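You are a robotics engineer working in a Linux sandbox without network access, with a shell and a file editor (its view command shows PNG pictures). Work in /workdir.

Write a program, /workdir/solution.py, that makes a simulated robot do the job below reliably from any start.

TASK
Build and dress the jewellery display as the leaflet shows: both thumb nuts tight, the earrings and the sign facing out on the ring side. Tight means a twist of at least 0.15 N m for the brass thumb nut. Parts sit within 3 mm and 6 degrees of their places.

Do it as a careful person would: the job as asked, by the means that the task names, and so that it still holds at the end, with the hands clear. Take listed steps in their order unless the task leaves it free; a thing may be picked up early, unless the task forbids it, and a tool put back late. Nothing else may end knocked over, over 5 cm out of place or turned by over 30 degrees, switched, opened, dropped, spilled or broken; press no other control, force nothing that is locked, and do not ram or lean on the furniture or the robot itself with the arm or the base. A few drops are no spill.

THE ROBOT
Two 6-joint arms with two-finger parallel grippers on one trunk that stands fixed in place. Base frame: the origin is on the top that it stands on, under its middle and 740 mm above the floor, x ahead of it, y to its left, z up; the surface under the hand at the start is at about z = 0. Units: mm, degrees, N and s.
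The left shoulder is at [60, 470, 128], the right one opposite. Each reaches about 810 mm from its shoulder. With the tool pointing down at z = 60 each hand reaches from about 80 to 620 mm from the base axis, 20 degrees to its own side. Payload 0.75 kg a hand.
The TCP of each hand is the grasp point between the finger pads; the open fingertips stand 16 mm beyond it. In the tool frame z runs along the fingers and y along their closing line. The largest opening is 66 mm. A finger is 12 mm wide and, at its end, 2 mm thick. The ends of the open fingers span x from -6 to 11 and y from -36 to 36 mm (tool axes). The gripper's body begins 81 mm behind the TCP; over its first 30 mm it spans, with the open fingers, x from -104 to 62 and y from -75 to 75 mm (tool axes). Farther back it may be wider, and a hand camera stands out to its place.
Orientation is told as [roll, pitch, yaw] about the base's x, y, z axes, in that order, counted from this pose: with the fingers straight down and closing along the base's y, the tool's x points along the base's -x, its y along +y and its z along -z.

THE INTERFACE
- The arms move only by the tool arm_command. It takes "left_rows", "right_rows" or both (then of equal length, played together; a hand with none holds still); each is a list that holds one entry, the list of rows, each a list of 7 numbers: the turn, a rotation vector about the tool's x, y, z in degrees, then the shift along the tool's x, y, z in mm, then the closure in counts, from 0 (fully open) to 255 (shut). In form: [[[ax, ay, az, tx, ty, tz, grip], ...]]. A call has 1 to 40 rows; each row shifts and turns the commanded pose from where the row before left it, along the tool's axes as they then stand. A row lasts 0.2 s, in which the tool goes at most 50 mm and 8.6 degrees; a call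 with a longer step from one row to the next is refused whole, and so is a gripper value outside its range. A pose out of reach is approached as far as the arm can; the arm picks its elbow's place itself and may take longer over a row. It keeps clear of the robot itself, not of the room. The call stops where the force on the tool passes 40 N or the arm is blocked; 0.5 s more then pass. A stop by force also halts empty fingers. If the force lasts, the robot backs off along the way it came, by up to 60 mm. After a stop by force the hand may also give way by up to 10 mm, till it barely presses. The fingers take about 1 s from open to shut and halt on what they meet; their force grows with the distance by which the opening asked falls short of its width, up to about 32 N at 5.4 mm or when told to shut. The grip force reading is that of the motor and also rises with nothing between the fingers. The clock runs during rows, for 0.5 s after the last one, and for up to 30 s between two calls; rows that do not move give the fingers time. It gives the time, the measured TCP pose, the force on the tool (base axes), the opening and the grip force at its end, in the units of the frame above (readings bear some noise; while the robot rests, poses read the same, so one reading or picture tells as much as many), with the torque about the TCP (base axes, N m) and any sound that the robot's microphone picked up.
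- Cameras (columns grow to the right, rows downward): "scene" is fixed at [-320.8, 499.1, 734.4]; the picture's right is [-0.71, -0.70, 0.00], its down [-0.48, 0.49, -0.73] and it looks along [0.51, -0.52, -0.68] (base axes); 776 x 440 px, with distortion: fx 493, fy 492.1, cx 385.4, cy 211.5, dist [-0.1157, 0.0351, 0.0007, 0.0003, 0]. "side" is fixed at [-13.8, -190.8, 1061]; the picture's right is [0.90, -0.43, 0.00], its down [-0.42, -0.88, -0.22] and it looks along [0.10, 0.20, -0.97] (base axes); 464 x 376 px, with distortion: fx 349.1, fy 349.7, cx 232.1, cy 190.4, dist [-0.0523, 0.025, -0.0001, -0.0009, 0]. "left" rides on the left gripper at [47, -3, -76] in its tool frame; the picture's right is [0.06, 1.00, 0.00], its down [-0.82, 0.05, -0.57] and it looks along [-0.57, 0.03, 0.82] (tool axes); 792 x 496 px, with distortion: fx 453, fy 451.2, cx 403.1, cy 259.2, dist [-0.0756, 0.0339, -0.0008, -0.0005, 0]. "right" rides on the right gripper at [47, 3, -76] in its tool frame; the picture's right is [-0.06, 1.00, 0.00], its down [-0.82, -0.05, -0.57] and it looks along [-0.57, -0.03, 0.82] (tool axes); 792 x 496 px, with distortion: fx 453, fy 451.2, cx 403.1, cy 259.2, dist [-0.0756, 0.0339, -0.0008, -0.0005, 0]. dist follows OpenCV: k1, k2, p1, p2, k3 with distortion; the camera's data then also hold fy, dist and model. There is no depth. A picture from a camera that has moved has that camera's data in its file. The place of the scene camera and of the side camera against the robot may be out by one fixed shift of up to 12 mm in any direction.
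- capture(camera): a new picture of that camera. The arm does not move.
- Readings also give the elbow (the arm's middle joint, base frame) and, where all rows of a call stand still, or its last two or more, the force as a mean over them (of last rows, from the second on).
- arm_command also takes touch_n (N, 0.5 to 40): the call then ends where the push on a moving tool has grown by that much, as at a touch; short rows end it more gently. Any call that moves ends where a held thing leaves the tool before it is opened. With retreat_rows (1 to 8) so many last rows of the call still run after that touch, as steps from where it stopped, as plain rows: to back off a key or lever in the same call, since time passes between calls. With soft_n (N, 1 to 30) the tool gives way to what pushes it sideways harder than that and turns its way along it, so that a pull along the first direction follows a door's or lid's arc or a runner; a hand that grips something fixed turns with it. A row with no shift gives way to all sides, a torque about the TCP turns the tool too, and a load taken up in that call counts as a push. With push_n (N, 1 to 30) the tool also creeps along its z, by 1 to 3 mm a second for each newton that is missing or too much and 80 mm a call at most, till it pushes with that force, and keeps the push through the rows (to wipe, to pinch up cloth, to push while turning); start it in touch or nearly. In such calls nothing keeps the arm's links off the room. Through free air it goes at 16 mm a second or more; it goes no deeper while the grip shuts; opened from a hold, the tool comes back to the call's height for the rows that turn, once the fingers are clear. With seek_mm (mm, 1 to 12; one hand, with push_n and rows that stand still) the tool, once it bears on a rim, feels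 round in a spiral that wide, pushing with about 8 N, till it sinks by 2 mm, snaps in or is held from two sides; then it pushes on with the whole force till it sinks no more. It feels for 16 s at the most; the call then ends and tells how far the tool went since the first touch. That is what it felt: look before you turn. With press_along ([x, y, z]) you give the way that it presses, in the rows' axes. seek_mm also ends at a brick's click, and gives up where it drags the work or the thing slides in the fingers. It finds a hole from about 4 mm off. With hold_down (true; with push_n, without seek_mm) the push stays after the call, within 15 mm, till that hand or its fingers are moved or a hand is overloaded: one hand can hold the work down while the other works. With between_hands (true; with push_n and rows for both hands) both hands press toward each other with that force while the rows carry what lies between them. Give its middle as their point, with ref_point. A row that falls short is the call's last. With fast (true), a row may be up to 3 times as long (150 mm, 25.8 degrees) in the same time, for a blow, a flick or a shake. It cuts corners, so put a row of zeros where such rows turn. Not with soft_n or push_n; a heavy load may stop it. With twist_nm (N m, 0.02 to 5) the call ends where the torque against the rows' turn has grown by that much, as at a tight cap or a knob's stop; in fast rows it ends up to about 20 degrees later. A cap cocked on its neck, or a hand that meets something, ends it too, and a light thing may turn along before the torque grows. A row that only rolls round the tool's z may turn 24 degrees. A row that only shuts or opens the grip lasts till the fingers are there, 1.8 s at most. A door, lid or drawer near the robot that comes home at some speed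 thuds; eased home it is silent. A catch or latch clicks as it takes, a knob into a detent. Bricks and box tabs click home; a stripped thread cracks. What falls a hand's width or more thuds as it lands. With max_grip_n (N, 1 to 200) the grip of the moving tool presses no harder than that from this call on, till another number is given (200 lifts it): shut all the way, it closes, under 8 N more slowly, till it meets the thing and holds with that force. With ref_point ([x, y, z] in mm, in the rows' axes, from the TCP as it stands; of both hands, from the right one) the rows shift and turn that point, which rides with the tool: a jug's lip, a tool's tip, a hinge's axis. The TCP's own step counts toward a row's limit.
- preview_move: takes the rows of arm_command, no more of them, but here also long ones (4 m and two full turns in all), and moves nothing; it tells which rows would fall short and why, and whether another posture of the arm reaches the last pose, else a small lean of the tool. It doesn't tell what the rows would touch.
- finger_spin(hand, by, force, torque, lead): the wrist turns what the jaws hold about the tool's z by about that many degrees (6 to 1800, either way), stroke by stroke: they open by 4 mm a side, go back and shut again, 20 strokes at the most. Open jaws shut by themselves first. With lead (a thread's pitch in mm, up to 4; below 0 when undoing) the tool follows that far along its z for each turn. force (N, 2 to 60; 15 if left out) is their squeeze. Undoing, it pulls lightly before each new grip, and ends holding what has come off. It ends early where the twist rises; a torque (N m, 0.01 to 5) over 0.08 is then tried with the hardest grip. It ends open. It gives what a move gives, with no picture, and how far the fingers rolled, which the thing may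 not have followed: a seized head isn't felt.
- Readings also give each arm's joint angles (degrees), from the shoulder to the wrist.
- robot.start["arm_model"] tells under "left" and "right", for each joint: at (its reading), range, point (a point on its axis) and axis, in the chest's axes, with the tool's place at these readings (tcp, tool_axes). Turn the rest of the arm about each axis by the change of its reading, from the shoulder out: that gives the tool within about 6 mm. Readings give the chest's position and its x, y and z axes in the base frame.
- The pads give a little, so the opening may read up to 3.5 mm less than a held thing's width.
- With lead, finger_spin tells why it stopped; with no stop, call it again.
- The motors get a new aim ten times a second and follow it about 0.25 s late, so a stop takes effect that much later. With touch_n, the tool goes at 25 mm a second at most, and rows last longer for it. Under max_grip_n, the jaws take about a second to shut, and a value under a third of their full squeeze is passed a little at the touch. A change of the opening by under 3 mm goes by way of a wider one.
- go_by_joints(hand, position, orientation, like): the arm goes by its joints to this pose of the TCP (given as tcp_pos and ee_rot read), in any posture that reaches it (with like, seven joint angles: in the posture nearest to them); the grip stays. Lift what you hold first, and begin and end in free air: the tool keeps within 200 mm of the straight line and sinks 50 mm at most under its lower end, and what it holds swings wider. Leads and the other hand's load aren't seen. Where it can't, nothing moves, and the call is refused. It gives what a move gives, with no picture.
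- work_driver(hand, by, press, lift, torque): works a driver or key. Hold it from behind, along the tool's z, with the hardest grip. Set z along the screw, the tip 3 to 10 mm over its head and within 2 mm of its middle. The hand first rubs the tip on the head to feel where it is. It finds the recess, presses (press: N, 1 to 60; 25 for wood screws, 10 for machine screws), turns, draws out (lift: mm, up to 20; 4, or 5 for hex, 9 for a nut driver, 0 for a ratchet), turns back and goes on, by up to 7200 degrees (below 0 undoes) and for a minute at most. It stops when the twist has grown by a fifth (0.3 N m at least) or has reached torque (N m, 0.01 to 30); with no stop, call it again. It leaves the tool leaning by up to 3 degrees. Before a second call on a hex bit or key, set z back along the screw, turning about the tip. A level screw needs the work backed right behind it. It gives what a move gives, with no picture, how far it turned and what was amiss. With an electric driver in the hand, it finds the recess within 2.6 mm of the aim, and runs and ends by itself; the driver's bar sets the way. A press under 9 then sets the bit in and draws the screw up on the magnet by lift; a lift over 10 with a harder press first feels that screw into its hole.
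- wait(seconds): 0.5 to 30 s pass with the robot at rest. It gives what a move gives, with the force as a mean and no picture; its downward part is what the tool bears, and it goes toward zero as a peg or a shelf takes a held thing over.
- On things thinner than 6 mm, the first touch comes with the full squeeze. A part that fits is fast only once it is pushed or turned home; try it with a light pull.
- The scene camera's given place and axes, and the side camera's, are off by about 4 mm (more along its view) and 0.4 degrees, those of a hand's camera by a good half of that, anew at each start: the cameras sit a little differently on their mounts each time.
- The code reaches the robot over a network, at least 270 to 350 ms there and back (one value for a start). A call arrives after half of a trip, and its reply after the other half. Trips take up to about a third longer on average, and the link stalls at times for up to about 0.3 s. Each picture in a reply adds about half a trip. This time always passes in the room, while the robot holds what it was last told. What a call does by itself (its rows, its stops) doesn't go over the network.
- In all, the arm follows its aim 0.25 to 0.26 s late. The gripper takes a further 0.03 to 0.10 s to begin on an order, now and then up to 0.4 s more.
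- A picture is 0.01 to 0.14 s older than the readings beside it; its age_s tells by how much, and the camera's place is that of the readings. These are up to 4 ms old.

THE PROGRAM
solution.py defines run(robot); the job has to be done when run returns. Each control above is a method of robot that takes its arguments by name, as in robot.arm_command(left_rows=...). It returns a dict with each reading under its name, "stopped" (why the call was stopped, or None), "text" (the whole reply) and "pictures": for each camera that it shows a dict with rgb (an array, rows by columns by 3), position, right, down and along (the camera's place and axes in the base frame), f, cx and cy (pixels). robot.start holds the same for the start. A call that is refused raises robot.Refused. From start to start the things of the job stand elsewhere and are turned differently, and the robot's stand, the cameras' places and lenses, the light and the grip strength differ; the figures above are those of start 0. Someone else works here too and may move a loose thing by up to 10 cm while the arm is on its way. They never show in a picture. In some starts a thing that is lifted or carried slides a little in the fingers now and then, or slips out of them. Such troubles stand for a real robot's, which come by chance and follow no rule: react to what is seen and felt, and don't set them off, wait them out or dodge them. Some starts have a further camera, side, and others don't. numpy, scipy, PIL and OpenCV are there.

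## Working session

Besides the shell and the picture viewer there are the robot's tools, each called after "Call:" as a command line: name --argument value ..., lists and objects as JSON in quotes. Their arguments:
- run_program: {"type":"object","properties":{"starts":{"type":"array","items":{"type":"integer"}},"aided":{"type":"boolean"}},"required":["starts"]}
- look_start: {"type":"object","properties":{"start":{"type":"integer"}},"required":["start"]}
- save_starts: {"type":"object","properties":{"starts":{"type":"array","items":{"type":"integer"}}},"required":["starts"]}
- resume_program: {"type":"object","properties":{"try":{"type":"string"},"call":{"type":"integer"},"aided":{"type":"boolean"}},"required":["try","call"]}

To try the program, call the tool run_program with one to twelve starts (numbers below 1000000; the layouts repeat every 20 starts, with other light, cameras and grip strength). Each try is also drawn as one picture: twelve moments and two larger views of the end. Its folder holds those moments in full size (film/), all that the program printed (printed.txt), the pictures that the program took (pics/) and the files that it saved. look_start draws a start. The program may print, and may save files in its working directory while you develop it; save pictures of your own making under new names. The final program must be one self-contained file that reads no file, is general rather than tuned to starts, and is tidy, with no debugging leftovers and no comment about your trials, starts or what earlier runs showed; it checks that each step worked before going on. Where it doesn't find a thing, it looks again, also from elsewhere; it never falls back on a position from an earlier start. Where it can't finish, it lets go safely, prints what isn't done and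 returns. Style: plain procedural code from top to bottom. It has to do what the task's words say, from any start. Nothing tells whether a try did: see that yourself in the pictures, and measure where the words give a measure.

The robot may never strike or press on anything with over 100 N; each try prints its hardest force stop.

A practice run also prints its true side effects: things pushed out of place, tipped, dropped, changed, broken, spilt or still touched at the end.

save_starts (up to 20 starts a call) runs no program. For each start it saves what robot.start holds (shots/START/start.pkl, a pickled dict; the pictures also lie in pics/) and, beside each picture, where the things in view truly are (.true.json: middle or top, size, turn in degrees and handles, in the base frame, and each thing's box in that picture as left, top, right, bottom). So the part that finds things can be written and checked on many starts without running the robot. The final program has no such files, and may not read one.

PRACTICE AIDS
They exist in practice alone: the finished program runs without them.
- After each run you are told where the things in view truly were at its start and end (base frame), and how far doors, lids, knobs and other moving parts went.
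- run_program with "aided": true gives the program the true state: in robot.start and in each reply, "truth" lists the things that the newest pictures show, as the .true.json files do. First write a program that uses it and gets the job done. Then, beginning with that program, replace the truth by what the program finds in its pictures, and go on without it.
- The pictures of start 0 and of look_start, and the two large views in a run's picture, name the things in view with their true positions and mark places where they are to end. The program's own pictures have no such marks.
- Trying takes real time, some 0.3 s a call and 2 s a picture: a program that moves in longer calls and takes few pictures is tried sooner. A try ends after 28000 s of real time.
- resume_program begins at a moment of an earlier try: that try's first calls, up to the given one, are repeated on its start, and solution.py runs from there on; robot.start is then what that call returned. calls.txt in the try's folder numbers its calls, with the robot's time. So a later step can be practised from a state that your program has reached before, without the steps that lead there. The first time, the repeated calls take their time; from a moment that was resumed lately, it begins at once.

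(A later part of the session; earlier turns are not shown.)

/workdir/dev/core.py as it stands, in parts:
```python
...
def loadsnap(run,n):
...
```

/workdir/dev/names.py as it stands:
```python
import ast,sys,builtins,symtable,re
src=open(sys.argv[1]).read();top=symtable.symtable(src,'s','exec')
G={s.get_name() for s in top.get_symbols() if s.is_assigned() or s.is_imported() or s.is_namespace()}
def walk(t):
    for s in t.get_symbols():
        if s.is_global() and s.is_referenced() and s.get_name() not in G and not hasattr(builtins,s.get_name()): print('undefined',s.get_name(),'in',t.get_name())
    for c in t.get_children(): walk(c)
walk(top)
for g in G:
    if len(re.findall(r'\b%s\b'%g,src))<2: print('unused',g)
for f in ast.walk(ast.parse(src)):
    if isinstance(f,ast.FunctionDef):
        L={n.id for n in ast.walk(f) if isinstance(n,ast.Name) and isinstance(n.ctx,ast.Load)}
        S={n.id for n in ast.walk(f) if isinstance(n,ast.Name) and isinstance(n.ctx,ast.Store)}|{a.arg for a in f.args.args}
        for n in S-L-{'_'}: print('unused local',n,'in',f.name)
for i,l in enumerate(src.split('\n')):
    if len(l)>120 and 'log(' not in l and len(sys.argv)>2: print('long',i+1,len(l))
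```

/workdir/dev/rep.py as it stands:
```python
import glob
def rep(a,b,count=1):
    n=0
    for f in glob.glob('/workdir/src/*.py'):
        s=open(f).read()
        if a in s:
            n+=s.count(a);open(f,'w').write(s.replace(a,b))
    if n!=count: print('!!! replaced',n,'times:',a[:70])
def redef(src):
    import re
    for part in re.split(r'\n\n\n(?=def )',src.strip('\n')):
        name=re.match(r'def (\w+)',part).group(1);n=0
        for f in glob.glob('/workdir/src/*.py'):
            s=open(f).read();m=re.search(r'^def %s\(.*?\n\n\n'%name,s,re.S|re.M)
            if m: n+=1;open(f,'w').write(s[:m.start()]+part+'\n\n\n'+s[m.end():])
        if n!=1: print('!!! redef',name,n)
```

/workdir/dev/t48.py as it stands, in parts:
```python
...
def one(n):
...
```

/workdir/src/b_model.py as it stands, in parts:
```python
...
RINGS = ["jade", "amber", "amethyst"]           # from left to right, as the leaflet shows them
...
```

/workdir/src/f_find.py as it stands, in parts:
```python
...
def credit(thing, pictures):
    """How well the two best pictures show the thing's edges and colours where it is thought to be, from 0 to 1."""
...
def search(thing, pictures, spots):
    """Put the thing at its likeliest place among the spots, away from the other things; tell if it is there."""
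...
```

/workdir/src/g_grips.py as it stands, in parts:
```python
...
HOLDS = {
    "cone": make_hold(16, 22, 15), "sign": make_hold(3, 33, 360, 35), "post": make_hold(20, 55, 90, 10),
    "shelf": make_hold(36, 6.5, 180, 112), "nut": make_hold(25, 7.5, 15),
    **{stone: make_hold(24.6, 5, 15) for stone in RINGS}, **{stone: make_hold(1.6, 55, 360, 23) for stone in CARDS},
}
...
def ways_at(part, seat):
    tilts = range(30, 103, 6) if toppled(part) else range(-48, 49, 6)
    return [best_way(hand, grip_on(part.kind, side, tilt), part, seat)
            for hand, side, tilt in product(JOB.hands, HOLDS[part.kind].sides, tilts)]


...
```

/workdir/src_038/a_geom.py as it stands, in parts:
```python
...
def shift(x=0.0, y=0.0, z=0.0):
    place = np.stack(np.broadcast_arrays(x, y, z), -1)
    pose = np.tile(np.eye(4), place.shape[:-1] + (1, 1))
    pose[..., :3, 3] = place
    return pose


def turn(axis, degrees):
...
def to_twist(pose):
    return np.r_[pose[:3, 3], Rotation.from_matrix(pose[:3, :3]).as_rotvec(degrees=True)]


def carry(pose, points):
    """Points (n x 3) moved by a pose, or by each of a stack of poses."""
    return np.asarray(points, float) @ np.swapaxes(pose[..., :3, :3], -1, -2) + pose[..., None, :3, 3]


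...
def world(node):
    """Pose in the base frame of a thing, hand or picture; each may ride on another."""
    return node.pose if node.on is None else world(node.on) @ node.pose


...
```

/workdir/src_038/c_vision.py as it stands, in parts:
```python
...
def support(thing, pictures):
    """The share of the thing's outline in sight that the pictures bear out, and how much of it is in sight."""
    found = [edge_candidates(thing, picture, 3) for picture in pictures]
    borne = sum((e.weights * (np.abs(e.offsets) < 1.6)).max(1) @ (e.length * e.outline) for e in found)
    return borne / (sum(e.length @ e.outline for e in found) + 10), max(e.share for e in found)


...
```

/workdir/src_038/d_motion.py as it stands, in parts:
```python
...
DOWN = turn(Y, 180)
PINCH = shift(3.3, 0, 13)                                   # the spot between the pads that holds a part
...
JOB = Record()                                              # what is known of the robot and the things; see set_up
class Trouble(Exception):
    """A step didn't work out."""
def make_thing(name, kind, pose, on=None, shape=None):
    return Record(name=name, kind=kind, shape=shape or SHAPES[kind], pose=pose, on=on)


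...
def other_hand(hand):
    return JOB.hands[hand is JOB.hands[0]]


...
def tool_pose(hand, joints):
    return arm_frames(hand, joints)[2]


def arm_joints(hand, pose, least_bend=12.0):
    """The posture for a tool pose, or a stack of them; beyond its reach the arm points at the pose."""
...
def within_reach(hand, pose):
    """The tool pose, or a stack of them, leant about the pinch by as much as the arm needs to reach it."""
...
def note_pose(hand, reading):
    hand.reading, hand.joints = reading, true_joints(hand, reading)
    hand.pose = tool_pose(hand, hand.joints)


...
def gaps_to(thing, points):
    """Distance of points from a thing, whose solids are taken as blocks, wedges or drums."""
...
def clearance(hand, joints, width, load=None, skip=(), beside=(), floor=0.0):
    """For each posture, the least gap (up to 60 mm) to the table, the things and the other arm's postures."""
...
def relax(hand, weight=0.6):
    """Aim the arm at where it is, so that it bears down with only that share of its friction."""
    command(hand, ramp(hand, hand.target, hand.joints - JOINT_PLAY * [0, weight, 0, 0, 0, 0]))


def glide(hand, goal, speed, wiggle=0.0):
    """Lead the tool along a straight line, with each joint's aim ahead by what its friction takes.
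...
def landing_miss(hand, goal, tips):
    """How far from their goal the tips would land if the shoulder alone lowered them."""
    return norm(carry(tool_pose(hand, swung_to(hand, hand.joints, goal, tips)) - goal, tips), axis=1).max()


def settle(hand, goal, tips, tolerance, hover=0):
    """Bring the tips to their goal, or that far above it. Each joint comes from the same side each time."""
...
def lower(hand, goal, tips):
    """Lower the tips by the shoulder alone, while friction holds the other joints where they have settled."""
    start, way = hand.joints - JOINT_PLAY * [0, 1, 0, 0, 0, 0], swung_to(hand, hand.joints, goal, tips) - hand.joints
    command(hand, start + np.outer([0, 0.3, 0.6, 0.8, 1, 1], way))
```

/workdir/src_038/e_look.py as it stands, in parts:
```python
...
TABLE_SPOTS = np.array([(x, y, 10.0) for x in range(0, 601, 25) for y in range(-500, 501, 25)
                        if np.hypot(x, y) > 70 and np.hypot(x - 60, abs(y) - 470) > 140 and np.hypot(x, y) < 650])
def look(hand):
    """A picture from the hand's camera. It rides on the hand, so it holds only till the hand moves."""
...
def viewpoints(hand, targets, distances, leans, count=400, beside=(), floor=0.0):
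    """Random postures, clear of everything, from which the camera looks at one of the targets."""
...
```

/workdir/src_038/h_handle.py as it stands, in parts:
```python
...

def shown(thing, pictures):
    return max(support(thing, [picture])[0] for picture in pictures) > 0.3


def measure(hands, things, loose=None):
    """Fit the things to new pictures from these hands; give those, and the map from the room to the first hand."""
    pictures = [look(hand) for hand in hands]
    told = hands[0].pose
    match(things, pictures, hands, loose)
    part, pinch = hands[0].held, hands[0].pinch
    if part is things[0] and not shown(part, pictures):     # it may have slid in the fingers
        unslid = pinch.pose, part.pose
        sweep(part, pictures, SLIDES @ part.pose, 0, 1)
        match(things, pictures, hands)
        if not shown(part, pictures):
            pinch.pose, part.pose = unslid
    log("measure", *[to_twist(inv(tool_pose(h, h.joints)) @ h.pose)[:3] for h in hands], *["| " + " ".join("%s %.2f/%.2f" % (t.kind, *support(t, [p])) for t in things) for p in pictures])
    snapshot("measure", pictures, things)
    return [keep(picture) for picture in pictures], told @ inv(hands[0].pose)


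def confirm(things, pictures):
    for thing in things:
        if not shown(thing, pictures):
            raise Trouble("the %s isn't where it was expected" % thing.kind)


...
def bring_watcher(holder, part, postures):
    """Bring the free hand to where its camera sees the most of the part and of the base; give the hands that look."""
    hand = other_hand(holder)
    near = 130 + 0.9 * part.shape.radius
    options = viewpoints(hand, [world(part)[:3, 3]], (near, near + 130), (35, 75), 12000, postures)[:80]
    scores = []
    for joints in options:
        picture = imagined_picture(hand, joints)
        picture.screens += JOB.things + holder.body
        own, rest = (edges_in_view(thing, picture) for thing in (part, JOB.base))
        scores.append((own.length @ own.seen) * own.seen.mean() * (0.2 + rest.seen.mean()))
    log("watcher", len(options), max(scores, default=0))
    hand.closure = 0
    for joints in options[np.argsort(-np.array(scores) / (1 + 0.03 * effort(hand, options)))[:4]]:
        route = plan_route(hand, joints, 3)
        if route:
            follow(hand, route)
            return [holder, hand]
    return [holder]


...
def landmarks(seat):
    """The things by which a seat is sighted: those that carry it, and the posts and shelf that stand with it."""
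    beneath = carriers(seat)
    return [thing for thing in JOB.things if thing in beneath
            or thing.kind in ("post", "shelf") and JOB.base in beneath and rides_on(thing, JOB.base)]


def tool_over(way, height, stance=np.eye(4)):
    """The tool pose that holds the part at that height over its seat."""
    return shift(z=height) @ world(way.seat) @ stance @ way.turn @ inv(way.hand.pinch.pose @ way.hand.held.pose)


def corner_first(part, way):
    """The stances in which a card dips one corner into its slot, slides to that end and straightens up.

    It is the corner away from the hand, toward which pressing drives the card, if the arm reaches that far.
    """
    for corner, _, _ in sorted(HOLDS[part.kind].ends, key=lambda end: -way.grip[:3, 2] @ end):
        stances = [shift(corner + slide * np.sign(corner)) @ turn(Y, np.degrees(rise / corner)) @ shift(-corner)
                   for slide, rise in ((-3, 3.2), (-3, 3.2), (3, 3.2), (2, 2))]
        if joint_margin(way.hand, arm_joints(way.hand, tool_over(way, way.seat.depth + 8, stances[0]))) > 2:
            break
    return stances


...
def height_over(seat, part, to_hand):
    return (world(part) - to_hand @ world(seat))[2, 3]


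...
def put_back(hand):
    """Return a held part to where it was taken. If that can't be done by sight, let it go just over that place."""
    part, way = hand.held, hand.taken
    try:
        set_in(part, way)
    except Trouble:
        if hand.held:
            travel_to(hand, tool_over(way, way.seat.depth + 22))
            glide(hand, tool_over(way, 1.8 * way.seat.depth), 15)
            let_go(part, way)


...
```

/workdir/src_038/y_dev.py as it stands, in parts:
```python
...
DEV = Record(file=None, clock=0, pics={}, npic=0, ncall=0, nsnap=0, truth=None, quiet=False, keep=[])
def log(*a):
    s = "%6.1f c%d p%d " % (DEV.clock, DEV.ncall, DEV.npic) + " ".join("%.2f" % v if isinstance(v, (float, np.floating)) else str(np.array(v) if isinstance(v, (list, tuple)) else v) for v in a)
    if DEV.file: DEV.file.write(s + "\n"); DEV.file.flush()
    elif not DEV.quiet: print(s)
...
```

```bash
cd /workdir/dev && cat > st.py <<'E'
import glob,re,sys,numpy as np
np.set_printoptions(suppress=True,linewidth=200,precision=1)
S={}
for r in sorted(sum((glob.glob('/workdir/runs/%s*/log.txt'%a) for a in sys.argv[1:]),[])):
    for l in open(r):
        if ' PLAN ' in l: kind=l.split()[4];kind='card' if kind in('turquoise','carnelian','lapis') else 'ring' if kind in('jade','amber','amethyst') else kind
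        V=[np.array(m.split(),float) for m in re.findall(r'\[([-\d. e]*)\]',l)]
        if ' pressed ' in l: p,f=V[:2]
        if ' seen ' in l:
            S.setdefault(kind,[]).append([p[2],V[0][2]])
            if V[0][2]>2.2: print(r.split('/')[-2][4:],l.split()[0],kind,p,f,V[0][2])
for k in S: print(k,len(S[k]),np.percentile(S[k],[0,5,50,90,95,100],axis=0).T.tolist().__repr__()[:0],*np.percentile(S[k],[0,5,50,90,95,100],axis=0).T)
E
python st.py 024 025 039
```

```text
start1000 1559.9 card [ 2.6 -1.5  5.1 -0.5 -1.2 -0.2] [-1.2 -0.8  4.3] 5.73
start1000 1586.4 card [ 5.  -0.8  6.  -0.4 -1.7 -0.1] [4.1 5.8 9.3] 7.34
start1003 374.1 cone [-0.3  0.2  0.2 -0.1 -0.1  0.3] [ 3.5 -3.4  9.7] 7.27
start1003 558.2 cone [-0.5  0.2  0.3 -0.  -0.1 -0.1] [ 2.3 -2.9 10.8] 2.34
start1009 392.1 cone [ 0.3  0.5  0.7  0.2 -0.2 -0. ] [ 5.3 -6.9  8.7] 8.41
start45 384.3 cone [ 1.7 -0.4  3.4 -0.3  0.1 -0.2] [-3.4  7.  13.4] 4.61
start1010 1620.7 card [-0.5  1.9 -0.1  0.4  0.7 -0.2] [8.9 6.6 8.1] 3.08
start1012 1395.5 card [ 1.  -2.4  2.3 -0.8 -0.2  0.1] [-3.5 -0.3 18.8] 3.73
start1013 672.0 sign [-3.2  2.   5.6  0.6  0.8 -0.1] [-0.7  0.1 19.8] 6.89
start1013 722.5 sign [-0.1  1.2  1.4  0.5  0.2 -0.2] [-3.1 -2.6 14.9] 2.72
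start1050 347.2 cone [-0.2  0.3  0.3  0.2 -0.1 -0. ] [ 3.4 -2.6 10.2] 8.16
start1011 345.0 cone [ 0.8 -0.   0.8  0.  -0.3 -0. ] [-3.6  5.6  3.3] 2.57
start2020 664.0 sign [-3.   2.8  9.5  0.3  1.2 -0.3] [-0.6 -1.7 11.4] 9.91
start2020 1583.6 card [ 2.2 -1.8  5.1 -0.4 -1.4 -0.3] [-4.2 -6.2  3.8] 4.41
start2037 400.7 cone [ 0.7  0.4 -0.   0.1 -0.4  0.2] [ 3.8 -5.1  8.2] 3.82
start2037 2043.8 card [ 0.2  0.5 -0.2  0.3  0.3 -0.1] [12.5 10.   5.7] 2.22
start2051 341.3 cone [ 0.9  0.1  0.2  0.2 -0.3 -0.1] [ 5.4 -6.8  4.9] 2.29
start2071 416.2 cone [ 1.9  0.8  7.1  0.1 -0.8 -0.1] [-8.1  9.   4. ] 6.54
cone 104  [-8.4 -0.5  0.3  0.8  1.   7.1] [-6.7 -0.6  0.1  1.4  3.6  8.4]
ring 93  [-0.6 -0.4  0.1  0.7  0.8  1.2] [-1.8 -0.8  0.2  1.1  1.3  2. ]
sign 32  [-0.2 -0.1  0.3  1.4  3.3  9.5] [-0.2 -0.1  0.3  2.   4.6  9.9]
post 60  [-1.9 -1.4 -0.4  0.1  0.2  0.9] [-1.8 -1.2 -0.2  0.2  0.2  0.5]
shelf 30  [-2.2 -2.  -0.3  0.2  0.3  0.5] [-2.2 -1.5  0.   0.5  1.   1.2]
nut 64  [-1.8 -1.  -0.1  0.4  0.6  1. ] [-1.2 -0.7 -0.   0.7  0.8  1.5]
card 104  [-6.3 -1.8 -0.3  0.5  1.1  6. ] [-8.2 -1.2 -0.2  0.9  2.2  7.3]
```

```bash
cd /workdir/dev && cat > t59.py <<'E'
from core import *
DEV.quiet=True
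for r,n in (('039_start2020',153),('024_start1009',132),('024_start1000',160),('025_start1012',119)):
    pics,things=loadsnap(r,n);part=things[0];holder=JOB.hands[1];hand=JOB.hands[0]
    near=130+.9*part.shape.radius
    print(r,world(part)[:3,3],[len(viewpoints(hand,[world(part)[:3,3]],(near+k,near+130+k),(35,75),12000,[holder.joints])) for k in (0,130,260)])
E
python t59.py; cd ..; dev/lg 039_start2020 | awk '$1>1815 && $1<1990' | grep -v "route\|credit\|settle\|measure" | cut -c1-140; dev/lg 024_start1009 | awk '$1>1590 && $1<1700' | grep -v "route\|credit\|settle\|measure" | cut -c1-140
```

```text
039_start2020 [ 233.38 -295.42   19.33] [0, 231, 588]
024_start1009 [ 346.67 -439.45   30.64] [0, 114, 325]
024_start1000 [ 232.96 -293.16   38.05] [0, 267, 584]
025_start1012 [ 404.11 -422.42   28.9 ] [0, 115, 340]
1816 c847 p248 slid [-.26 .98 3.31 -.12 -5.19 -.29] [7.8 11.7 4.9]
1819 c849 p248 pressed [-.85 1.55 -.39 .32 .57 -.32] [5.3 5.2 10.2]
1820 c852 p250 seen [.17 1.19 -1.17 .39 .1 .1] [.3 .7 .5]
1827 c857 p252 placed carnelian [.68 1.35 -1.51 7.41 -.78 .24]
1827 c857 p252 TRUTH carnelian earring card [-1. 31. 144.] .00 {'tilt': 7}
1827 c857 p252 SNAP 149 installed
1827 c857 p252 PLAN lapis right 9.16 8.86 18.00 relay
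1849 c863 p254 at grip [-.24 .5 .77 -.24 .52 -.08]
1851 c864 p254 gripped lapis .40 33.30
1855 c866 p254 lifted .40
1857 c867 p254 watcher 0 0
1857 c868 p255 in hand [-5.03 .02 5.34 .1 -1.65 -.15] miss 7.28
1865 c872 p256 in hand [-1.53 .01 13.57 -.01 2.69 .04] miss 6.46
1868 c874 p257 in hand [-2.71 .04 15.3 -.14 -1.24 -.01] miss 4.71
1874 c877 p258 in hand [-2.51 .05 16.21 -.16 1.18 -.03] miss 2.84
1877 c879 p259 in hand [-3.25 .01 16.02 -.02 -3.84 -.02] miss 5.97
1880 c880 p259 entered [-5.77 -2.23 7.2 -1.04 11.79 -.18] [-4. -2.9 -1.5]
1881 c881 p259 slid [-1.95 -.45 5.22 -.35 7.83 -.06] [-3.4 -5.7 -2.1]
1883 c882 p259 slid [2.01 .51 7.36 .14 8.02 -.02] [3.4 6.4 -.7]
1885 c883 p259 slid [3.09 -1.14 .33 -.35 4.97 -.19] [-2.7 -5.8 -2.4]
1888 c885 p259 pressed [-.1 .33 -6.32 -.07 -.06 .06] [1.5 1.2 2.5]
1890 c887 p260 seen [-3.83 .53 -8.22 -.19 2.79 .06] [-1.7 . 2.]
1896 c890 p260 PLAN lapis right 9.56 9.80 .00 
1903 c895 p262 at grip [-.35 -.46 1.2 -.24 .12 -.15]
1905 c896 p262 gripped lapis .40 32.90
1908 c898 p262 lifted .40
1912 c899 p262 watcher 80 270.52
1920 c902 p264 in hand [-.91 .03 -1.19 -.18 .14 .03] miss 3.02
1929 c907 p266 in hand [-.99 .03 -.95 -.14 .08 .07] miss .91
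1932 c908 p266 entered [4.97 -.19 6.82 -.49 -8.94 -.19] [-9. -14.7 -6.6]
1934 c909 p266 slid [3.7 .54 5.99 -.18 -8.35 -.03] [11.4 17.7 5.5]
1936 c910 p266 slid [.4 1.2 4.87 -.2 -8.64 -.28] [-9.6 -18. -5.7]
1937 c911 p266 slid [.42 2.23 1.83 .04 -5.47 -.34] [8.4 13.8 5.5]
1940 c913 p266 pressed [.01 .89 -.36 .4 .48 -.1] [7.1 10.7 8.2]
1942 c916 p268 seen [.41 .9 -.58 .42 .36 -.02] [-4.1 -8.2 -2.6]
1949 c921 p270 placed lapis [.31 .62 -.64 6.78 -.21 .13]
1949 c921 p270 TRUTH lapis earring card [55. 31. 144.] .00 {'tilt': 7}
1949 c921 p270 SNAP 164 installed
1964 c927 p272 at grip [1.18 .19 -.89 -.07 -.05 -.13]
1970 c930 p273 at grip [.05 .04 -.09 -.03 -.09 .39]
1975 c932 p273 led 7.80 [-.52 7.27 -.01] 4.40 [-7.5 9.3 -3.1]
1977 c933 p273 led -2 [.05 -1.59 1.28] 4.40 [6.3 -9. 1.6]
1591 c739 p203 TRUTH brass thumb nut [111.33 34.87 129.] 4.00 {'tilt': 1}
1591 c739 p203 TRUTH brass thumb nut [-111.94 34.19 130.] -50.00 {'tilt': 1}
1591 c739 p203 SNAP 126 installed
1591 c739 p203 PLAN turquoise right 8.38 8.42 12.00 relay
1608 c745 p205 at grip [.31 .51 .58 .4 .2 -.24]
1610 c746 p205 gripped turquoise .00 32.50
1614 c748 p205 lifted .00
1620 c749 p205 watcher 0 0
1620 c750 p206 in hand [-1.2 .01 1.06 .13 -2.19 .03] miss 10.51
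1626 c753 p207 in hand [-.38 . 1.08 .21 2.61 .14] miss 5.43
1629 c755 p208 in hand [.13 .01 3.8 -.06 4.41 .18] miss 2.47
1635 c758 p209 in hand [.27 . 2.13 .14 2.27 .12] miss 2.68
1650 c765 p210 in hand [-.13 . 3.28 .13 4.09 .1] miss 1.37
1653 c766 p210 entered [-3.79 2.5 8.04 .63 9.73 .21] [-3.2 -.5 2.6]
1655 c767 p210 slid [-2.51 -.43 8.47 .02 8.3 .05] [5. .2 .5]
1657 c768 p210 slid [1.14 -.5 7.31 -.15 8.1 -.28] [2.4 -2. .7]
1658 c769 p210 slid [1.24 -1.41 4.35 -.36 5.02 -.02] [2.2 .2 2.9]
1662 c771 p210 pressed [.74 -2.15 -3.63 -.26 -.33 -.21] [-.4 -1.5 13.3]
1663 c773 p211 seen [-1.46 -1.47 -.19 -.07 -1.57 .39] [-3.8 -.8 6.9]
1669 c776 p211 PLAN turquoise right 11.52 12.84 30.00 
1680 c782 p213 at grip [1.4 -.13 -.36 -.76 -.68 -.1]
1683 c783 p213 gripped turquoise .30 33.00
1686 c785 p213 lifted .30
1695 c786 p213 watcher 80 360.80
```

```bash
cd /workdir/dev && python - <<'E'
from rep import *
rep('''def shown(thing, pictures):
    return max(support(thing, [picture])[0] for picture in pictures) > 0.3''','''def shown(thing, pictures, share=0.3):
    return max(support(thing, [picture])[0] for picture in pictures) > share''')
rep('''        if not shown(part, pictures):
            pinch.pose, part.pose = unslid''','''        if not shown(part, pictures, 0.6):
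            pinch.pose, part.pose = unslid''')
rep('''    """Bring the free hand to where its camera sees the most of the part and of the base; give the hands that look."""
    hand = other_hand(holder)
    near = 130 + 0.9 * part.shape.radius
    options = viewpoints(hand, [world(part)[:3, 3]], (near, near + 130), (35, 75), 12000, postures)[:80]
''','''    """Bring the free hand to where its camera best sees the part and the base or rack; give the hands that look."""
    hand, place = other_hand(holder), world(part)[:3, 3]
    board = min((one for one in JOB.things if one.kind in ("base", "rack")), key=lambda one: gaps_to(one, [place])[0])
    for near in np.array([130, 230, 330]) + 0.9 * part.shape.radius:
        options = viewpoints(hand, [place], (near, near + 130), (35, 75), 12000, postures)[:80]
        if len(options) > 15:
            break
''')
rep("for thing in (part, JOB.base))","for thing in (part, board))")
rep('''def corner_first(part, way):
    """The stances in which a card dips one corner into its slot, slides to that end and straightens up.

    It is the corner away from the hand, toward which pressing drives the card, if the arm reaches that far.
    """
''','''def entry_stances(part, way):
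    """The stances in which a part enters: a card dips one corner into its slot, slides to that end and straightens up.

    It is the corner away from the hand, toward which pressing drives the card, if the arm reaches that far.
    """
    if part.kind not in JOB.slots:
        return [np.eye(4)]
''')
redef('''
def line_up(part, way, hands):
    """Hold the part just over its seat, as the cameras see them; give its stances, its ends and the map to the hand."""
    hand, things, stances = way.hand, [part, *landmarks(way.seat)], None
    for tolerance in 0, 1.2, 1.2, 1.2, 6:
        pictures, to_hand = measure(hands, things)
        confirm([part] + [thing for thing in things if thing.on is None], pictures)
        stances = stances or entry_stances(part, way)
        ends = carry(hand.pinch.pose @ part.pose, HOLDS[part.kind].ends)
        goal = to_hand @ tool_over(way, way.seat.depth, stances[0])
        log("in hand", to_twist(inv(PINCH) @ hand.pinch.pose @ part.pose @ way.grip @ PINCH), "miss", landing_miss(hand, goal, ends))
        if landing_miss(hand, goal, ends) < tolerance:
            return stances, ends, to_hand
        posture = arm_joints(hand, goal)
        log("able", norm((tool_pose(hand, posture) - goal)[:3, 3]), clearance(hand, posture, hand.width, skip=[part])[0])
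        if norm((tool_pose(hand, posture) - goal)[:3, 3]) > 6 or clearance(hand, posture, hand.width, skip=[part]) < -3:
            break
        settle(hand, goal, ends, 0.8, 7)
    raise Trouble("the %s can't be lined up with its place as it is held" % part.kind)


def press_home(part, way, hands):
    """Lower the part into its seat and press it, wiggling it if it catches; if it stays out, lift it and try again."""
    hand, seat = way.hand, way.seat
    for _ in range(5):
        stances, ends, to_hand = line_up(part, way, hands)
        lower(hand, to_hand @ tool_over(way, seat.depth - 4, stances[0]), ends)
        log("entered", to_twist(inv(to_hand @ world(seat) @ way.turn) @ world(part)), hand.force)
        for sunk, stance in zip((5.5, 6.5, 10), stances[1:]):
            glide(hand, to_hand @ tool_over(way, seat.depth - sunk, stance), 8)
            log("slid", to_twist(inv(to_hand @ world(seat) @ way.turn) @ world(part)), hand.force)
        for aim, caught in (max(seat.depth - 9, -6), max(seat.depth - 4, 1.2)), (-6, 2.2):
            glide(hand, to_hand @ tool_over(way, aim), 15)
            if height_over(seat, part, to_hand) > caught:
                log("caught", to_twist(inv(to_hand @ world(seat) @ way.turn) @ world(part)), hand.force)
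                glide(hand, to_hand @ tool_over(way, aim + 1), 1.2, 4)
            if height_over(seat, part, to_hand) > seat.depth - 3:
                break
        log("pressed", to_twist(inv(to_hand @ world(seat) @ way.turn) @ world(part)), hand.force)
        relax(hand)
        _, to_hand = measure(hands, [part, *landmarks(seat)])
        log("seen", to_twist(inv(world(seat) @ way.turn) @ world(part)), hand.force)
        if height_over(seat, part, np.eye(4)) < min(2.1 + seat.depth / 5, 6):
            return
        note_pose(hand, hand.reading)
        glide(hand, shift(z=seat.depth + 10 - height_over(seat, part, to_hand)) @ hand.pose, 20)
    raise Trouble("the %s doesn't go into its place" % part.kind)


def grip_on(kind, side=0, tilt=0):
    """A tool pose, in a part's frame, by which the part can be held. A slanting tool takes the sign near its corner."""
    aside = np.interp(tilt, [-30, -18, 18, 30], [-1, 0, 0, 1]) if kind == "sign" else 0
    return turn(Z, side) @ shift(22 * aside, 0, HOLDS[kind].height + 3 * abs(aside)) @ turn(Y, tilt) @ DOWN @ inv(PINCH)
''')
rep("            glide(hand, tool_over(way, 1.8 * way.seat.depth), 15)","            glide(hand, within_reach(hand, tool_over(way, 1.8 * way.seat.depth)), 15)")
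rep("else range(-48, 49, 6)","else range(-48, 49, 3 if part.kind == \"sign\" else 6)")
E
pkill -f t54.py; wc -l mc2.txt; grep '!!!' mc2.txt; python t54.py '[30,75]' 2; grep -n "def put_back" -A14 ../src/h_handle.py | cut -d- -f2-
```

```text
137 mc2.txt
30 base [410.  46.  93.] rack [ 399. -403.  -57.]: !!! no hand can bring the sign to its place
75 base [414.  20.  83.] rack [ 478. -414.  -94.]: !!! no hand can bring the sign to its place
135 base [425.  26. 101.] rack [ 320. -400.  -78.]: !!! no hand can bring the sign to its place
30 base [410.  46.  93.] rack [ 399. -403.  -57.]: !!! no hand can bring the sign to its place
75 base [414.  20.  83.] rack [ 478. -414.  -94.]: 
227:def put_back(hand):
    """Return a held part to where it was taken. If that can't be done by sight, let it go just over that place."""
    part, way = hand.held, hand.taken
    try:
        set_in(part, way)
    except Trouble:
        if hand.held:
            travel_to(hand, tool_over(way, way.seat.depth + 22))
            glide(hand, within_reach(hand, tool_over(way, 1.8 * way.seat.depth)), 15)
            let_go(part, way)


def move_part(part, moves):
    for taking, leaving in moves:
        log("PLAN", part.name, taking.hand.name, taking.cost, leaving.cost, 180 - lean(taking.grip), "relay" * (leaving is not moves[-1][1]))
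```

```bash
cd /workdir/dev && cat > t60.py <<'E'
# search again on stored survey pictures
from core import *
import core
from multiprocessing import Pool
DEV.quiet=True
def one(r):
    pics,=loadsnap(r,1)
    old=[(t.kind,t.pose[:2,3].copy()) for t in JOB.things if t.on is None]
    miss=[t for t in JOB.things if t.kind in('cone','nut',*RINGS)]
    JOB.things=[t for t in JOB.things if t not in miss];out=[]
    for t in miss:
        t.pose=None
        if t.kind!='cone': break
        if search(t,pics,TABLE_SPOTS):
            JOB.things.append(t);out.append('%.1f/%.2f'%(min(norm(p-t.pose[:2,3]) for k,p in old if k==t.kind),credit(t,pics)))
        else: out.append('MISSING')
    x=make_thing('cone x','cone',None)
    if search(x,pics,TABLE_SPOTS): out.append('FALSE %s %.2f'%(min(old,key=lambda o:norm(o[1]-x.pose[:2,3]))[0],credit(x,pics)))
    return r[9:]+' '+' '.join(out)
if __name__=='__main__':
    print(' | '.join(Pool(2).map(one,[os.path.basename(r) for a in('024','025') for r in sorted(glob.glob('/workdir/runs/'+a+'*'))])))
E
time python t60.py
```

```text
1000 0.0/0.54 0.0/0.48 0.0/0.45 | 1001 0.0/0.52 0.0/0.52 0.0/0.52 | 1002 0.0/0.43 0.0/0.47 0.0/0.45 | 1003 0.0/0.55 0.0/0.56 0.0/0.53 | 1004 0.0/0.49 0.0/0.53 0.0/0.52 | 1005 0.0/0.56 0.0/0.49 0.0/0.52 | 1006 0.0/0.47 0.0/0.44 0.0/0.46 | 1007 0.0/0.58 0.0/0.45 0.0/0.54 | 1008 0.0/0.44 0.1/0.43 0.0/0.56 | 1009 0.0/0.46 0.0/0.44 0.0/0.48 | 1010 0.0/0.47 0.0/0.43 0.0/0.46 | 45 0.0/0.46 0.0/0.49 0.0/0.46 | 1010 0.0/0.49 0.0/0.43 0.0/0.45 | 1011 0.0/0.56 0.0/0.54 0.0/0.51 | 1012 0.0/0.49 0.0/0.51 0.0/0.48 | 1013 0.0/0.42 0.0/0.40 0.0/0.42 | 1014 0.0/0.50 0.0/0.43 0.0/0.48 | 1015 0.0/0.46 0.0/0.49 0.0/0.43 | 1016 0.0/0.51 0.0/0.44 0.0/0.46 | 1017 0.0/0.54 0.0/0.49 0.0/0.56 | 1018 0.0/0.51 0.0/0.51 0.0/0.50 | 1019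 0.0/0.55 0.0/0.56 0.0/0.53 | 1030 0.0/0.56 0.0/0.54 0.0/0.50 | 1050 0.0/0.47 0.0/0.46 0.0/0.49
real	1m34.982s
user	2m59.427s
sys	0m3.232s
```

```bash
cd /workdir; ls; wc -l src/*; cat build.sh; cat final.sh; ls runs 2>/dev/null | tail -5
```

```text
__pycache__
all.txt
build.sh
crop.py
dev
final.sh
lay.py
mont.py
pics
resume.sh
runs
shots
solution.py
solution_038.py
src
src_025
src_038
start0
v
   89 src/a_geom.py
  119 src/b_model.py
  243 src/c_vision.py
  360 src/d_motion.py
  223 src/e_look.py
  199 src/f_find.py
  107 src/g_grips.py
  370 src/h_handle.py
  183 src/i_job.py
   72 src/y_dev.py
 1965 total
#!/bin/bash
# build.sh [experiment]: development build
cd /workdir; (cat src/[a-y]_*.py; [ -n "$1" ] && cat dev/$1.py; echo; echo "run = wrap(run)") > solution.py; python -m py_compile solution.py
#!/bin/bash
# final.sh: the finished program, without any development aid
cd /workdir; python - <<'PY'
import glob,re
s=''.join(open(f).read() for f in sorted(glob.glob('src/[a-i]_*.py')))
s=''.join(l for l in s.splitlines(True) if not re.match(r'\s*(if .*: )?(log|snapshot|log_truth)\(',l))
open('solution.py','w').write(s.rstrip('\n')+'\n')
PY
python -m py_compile solution.py; python dev/names.py solution.py long; wc solution.py
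039_start2014
039_start2020
039_start2037
039_start2051
039_start2071
```

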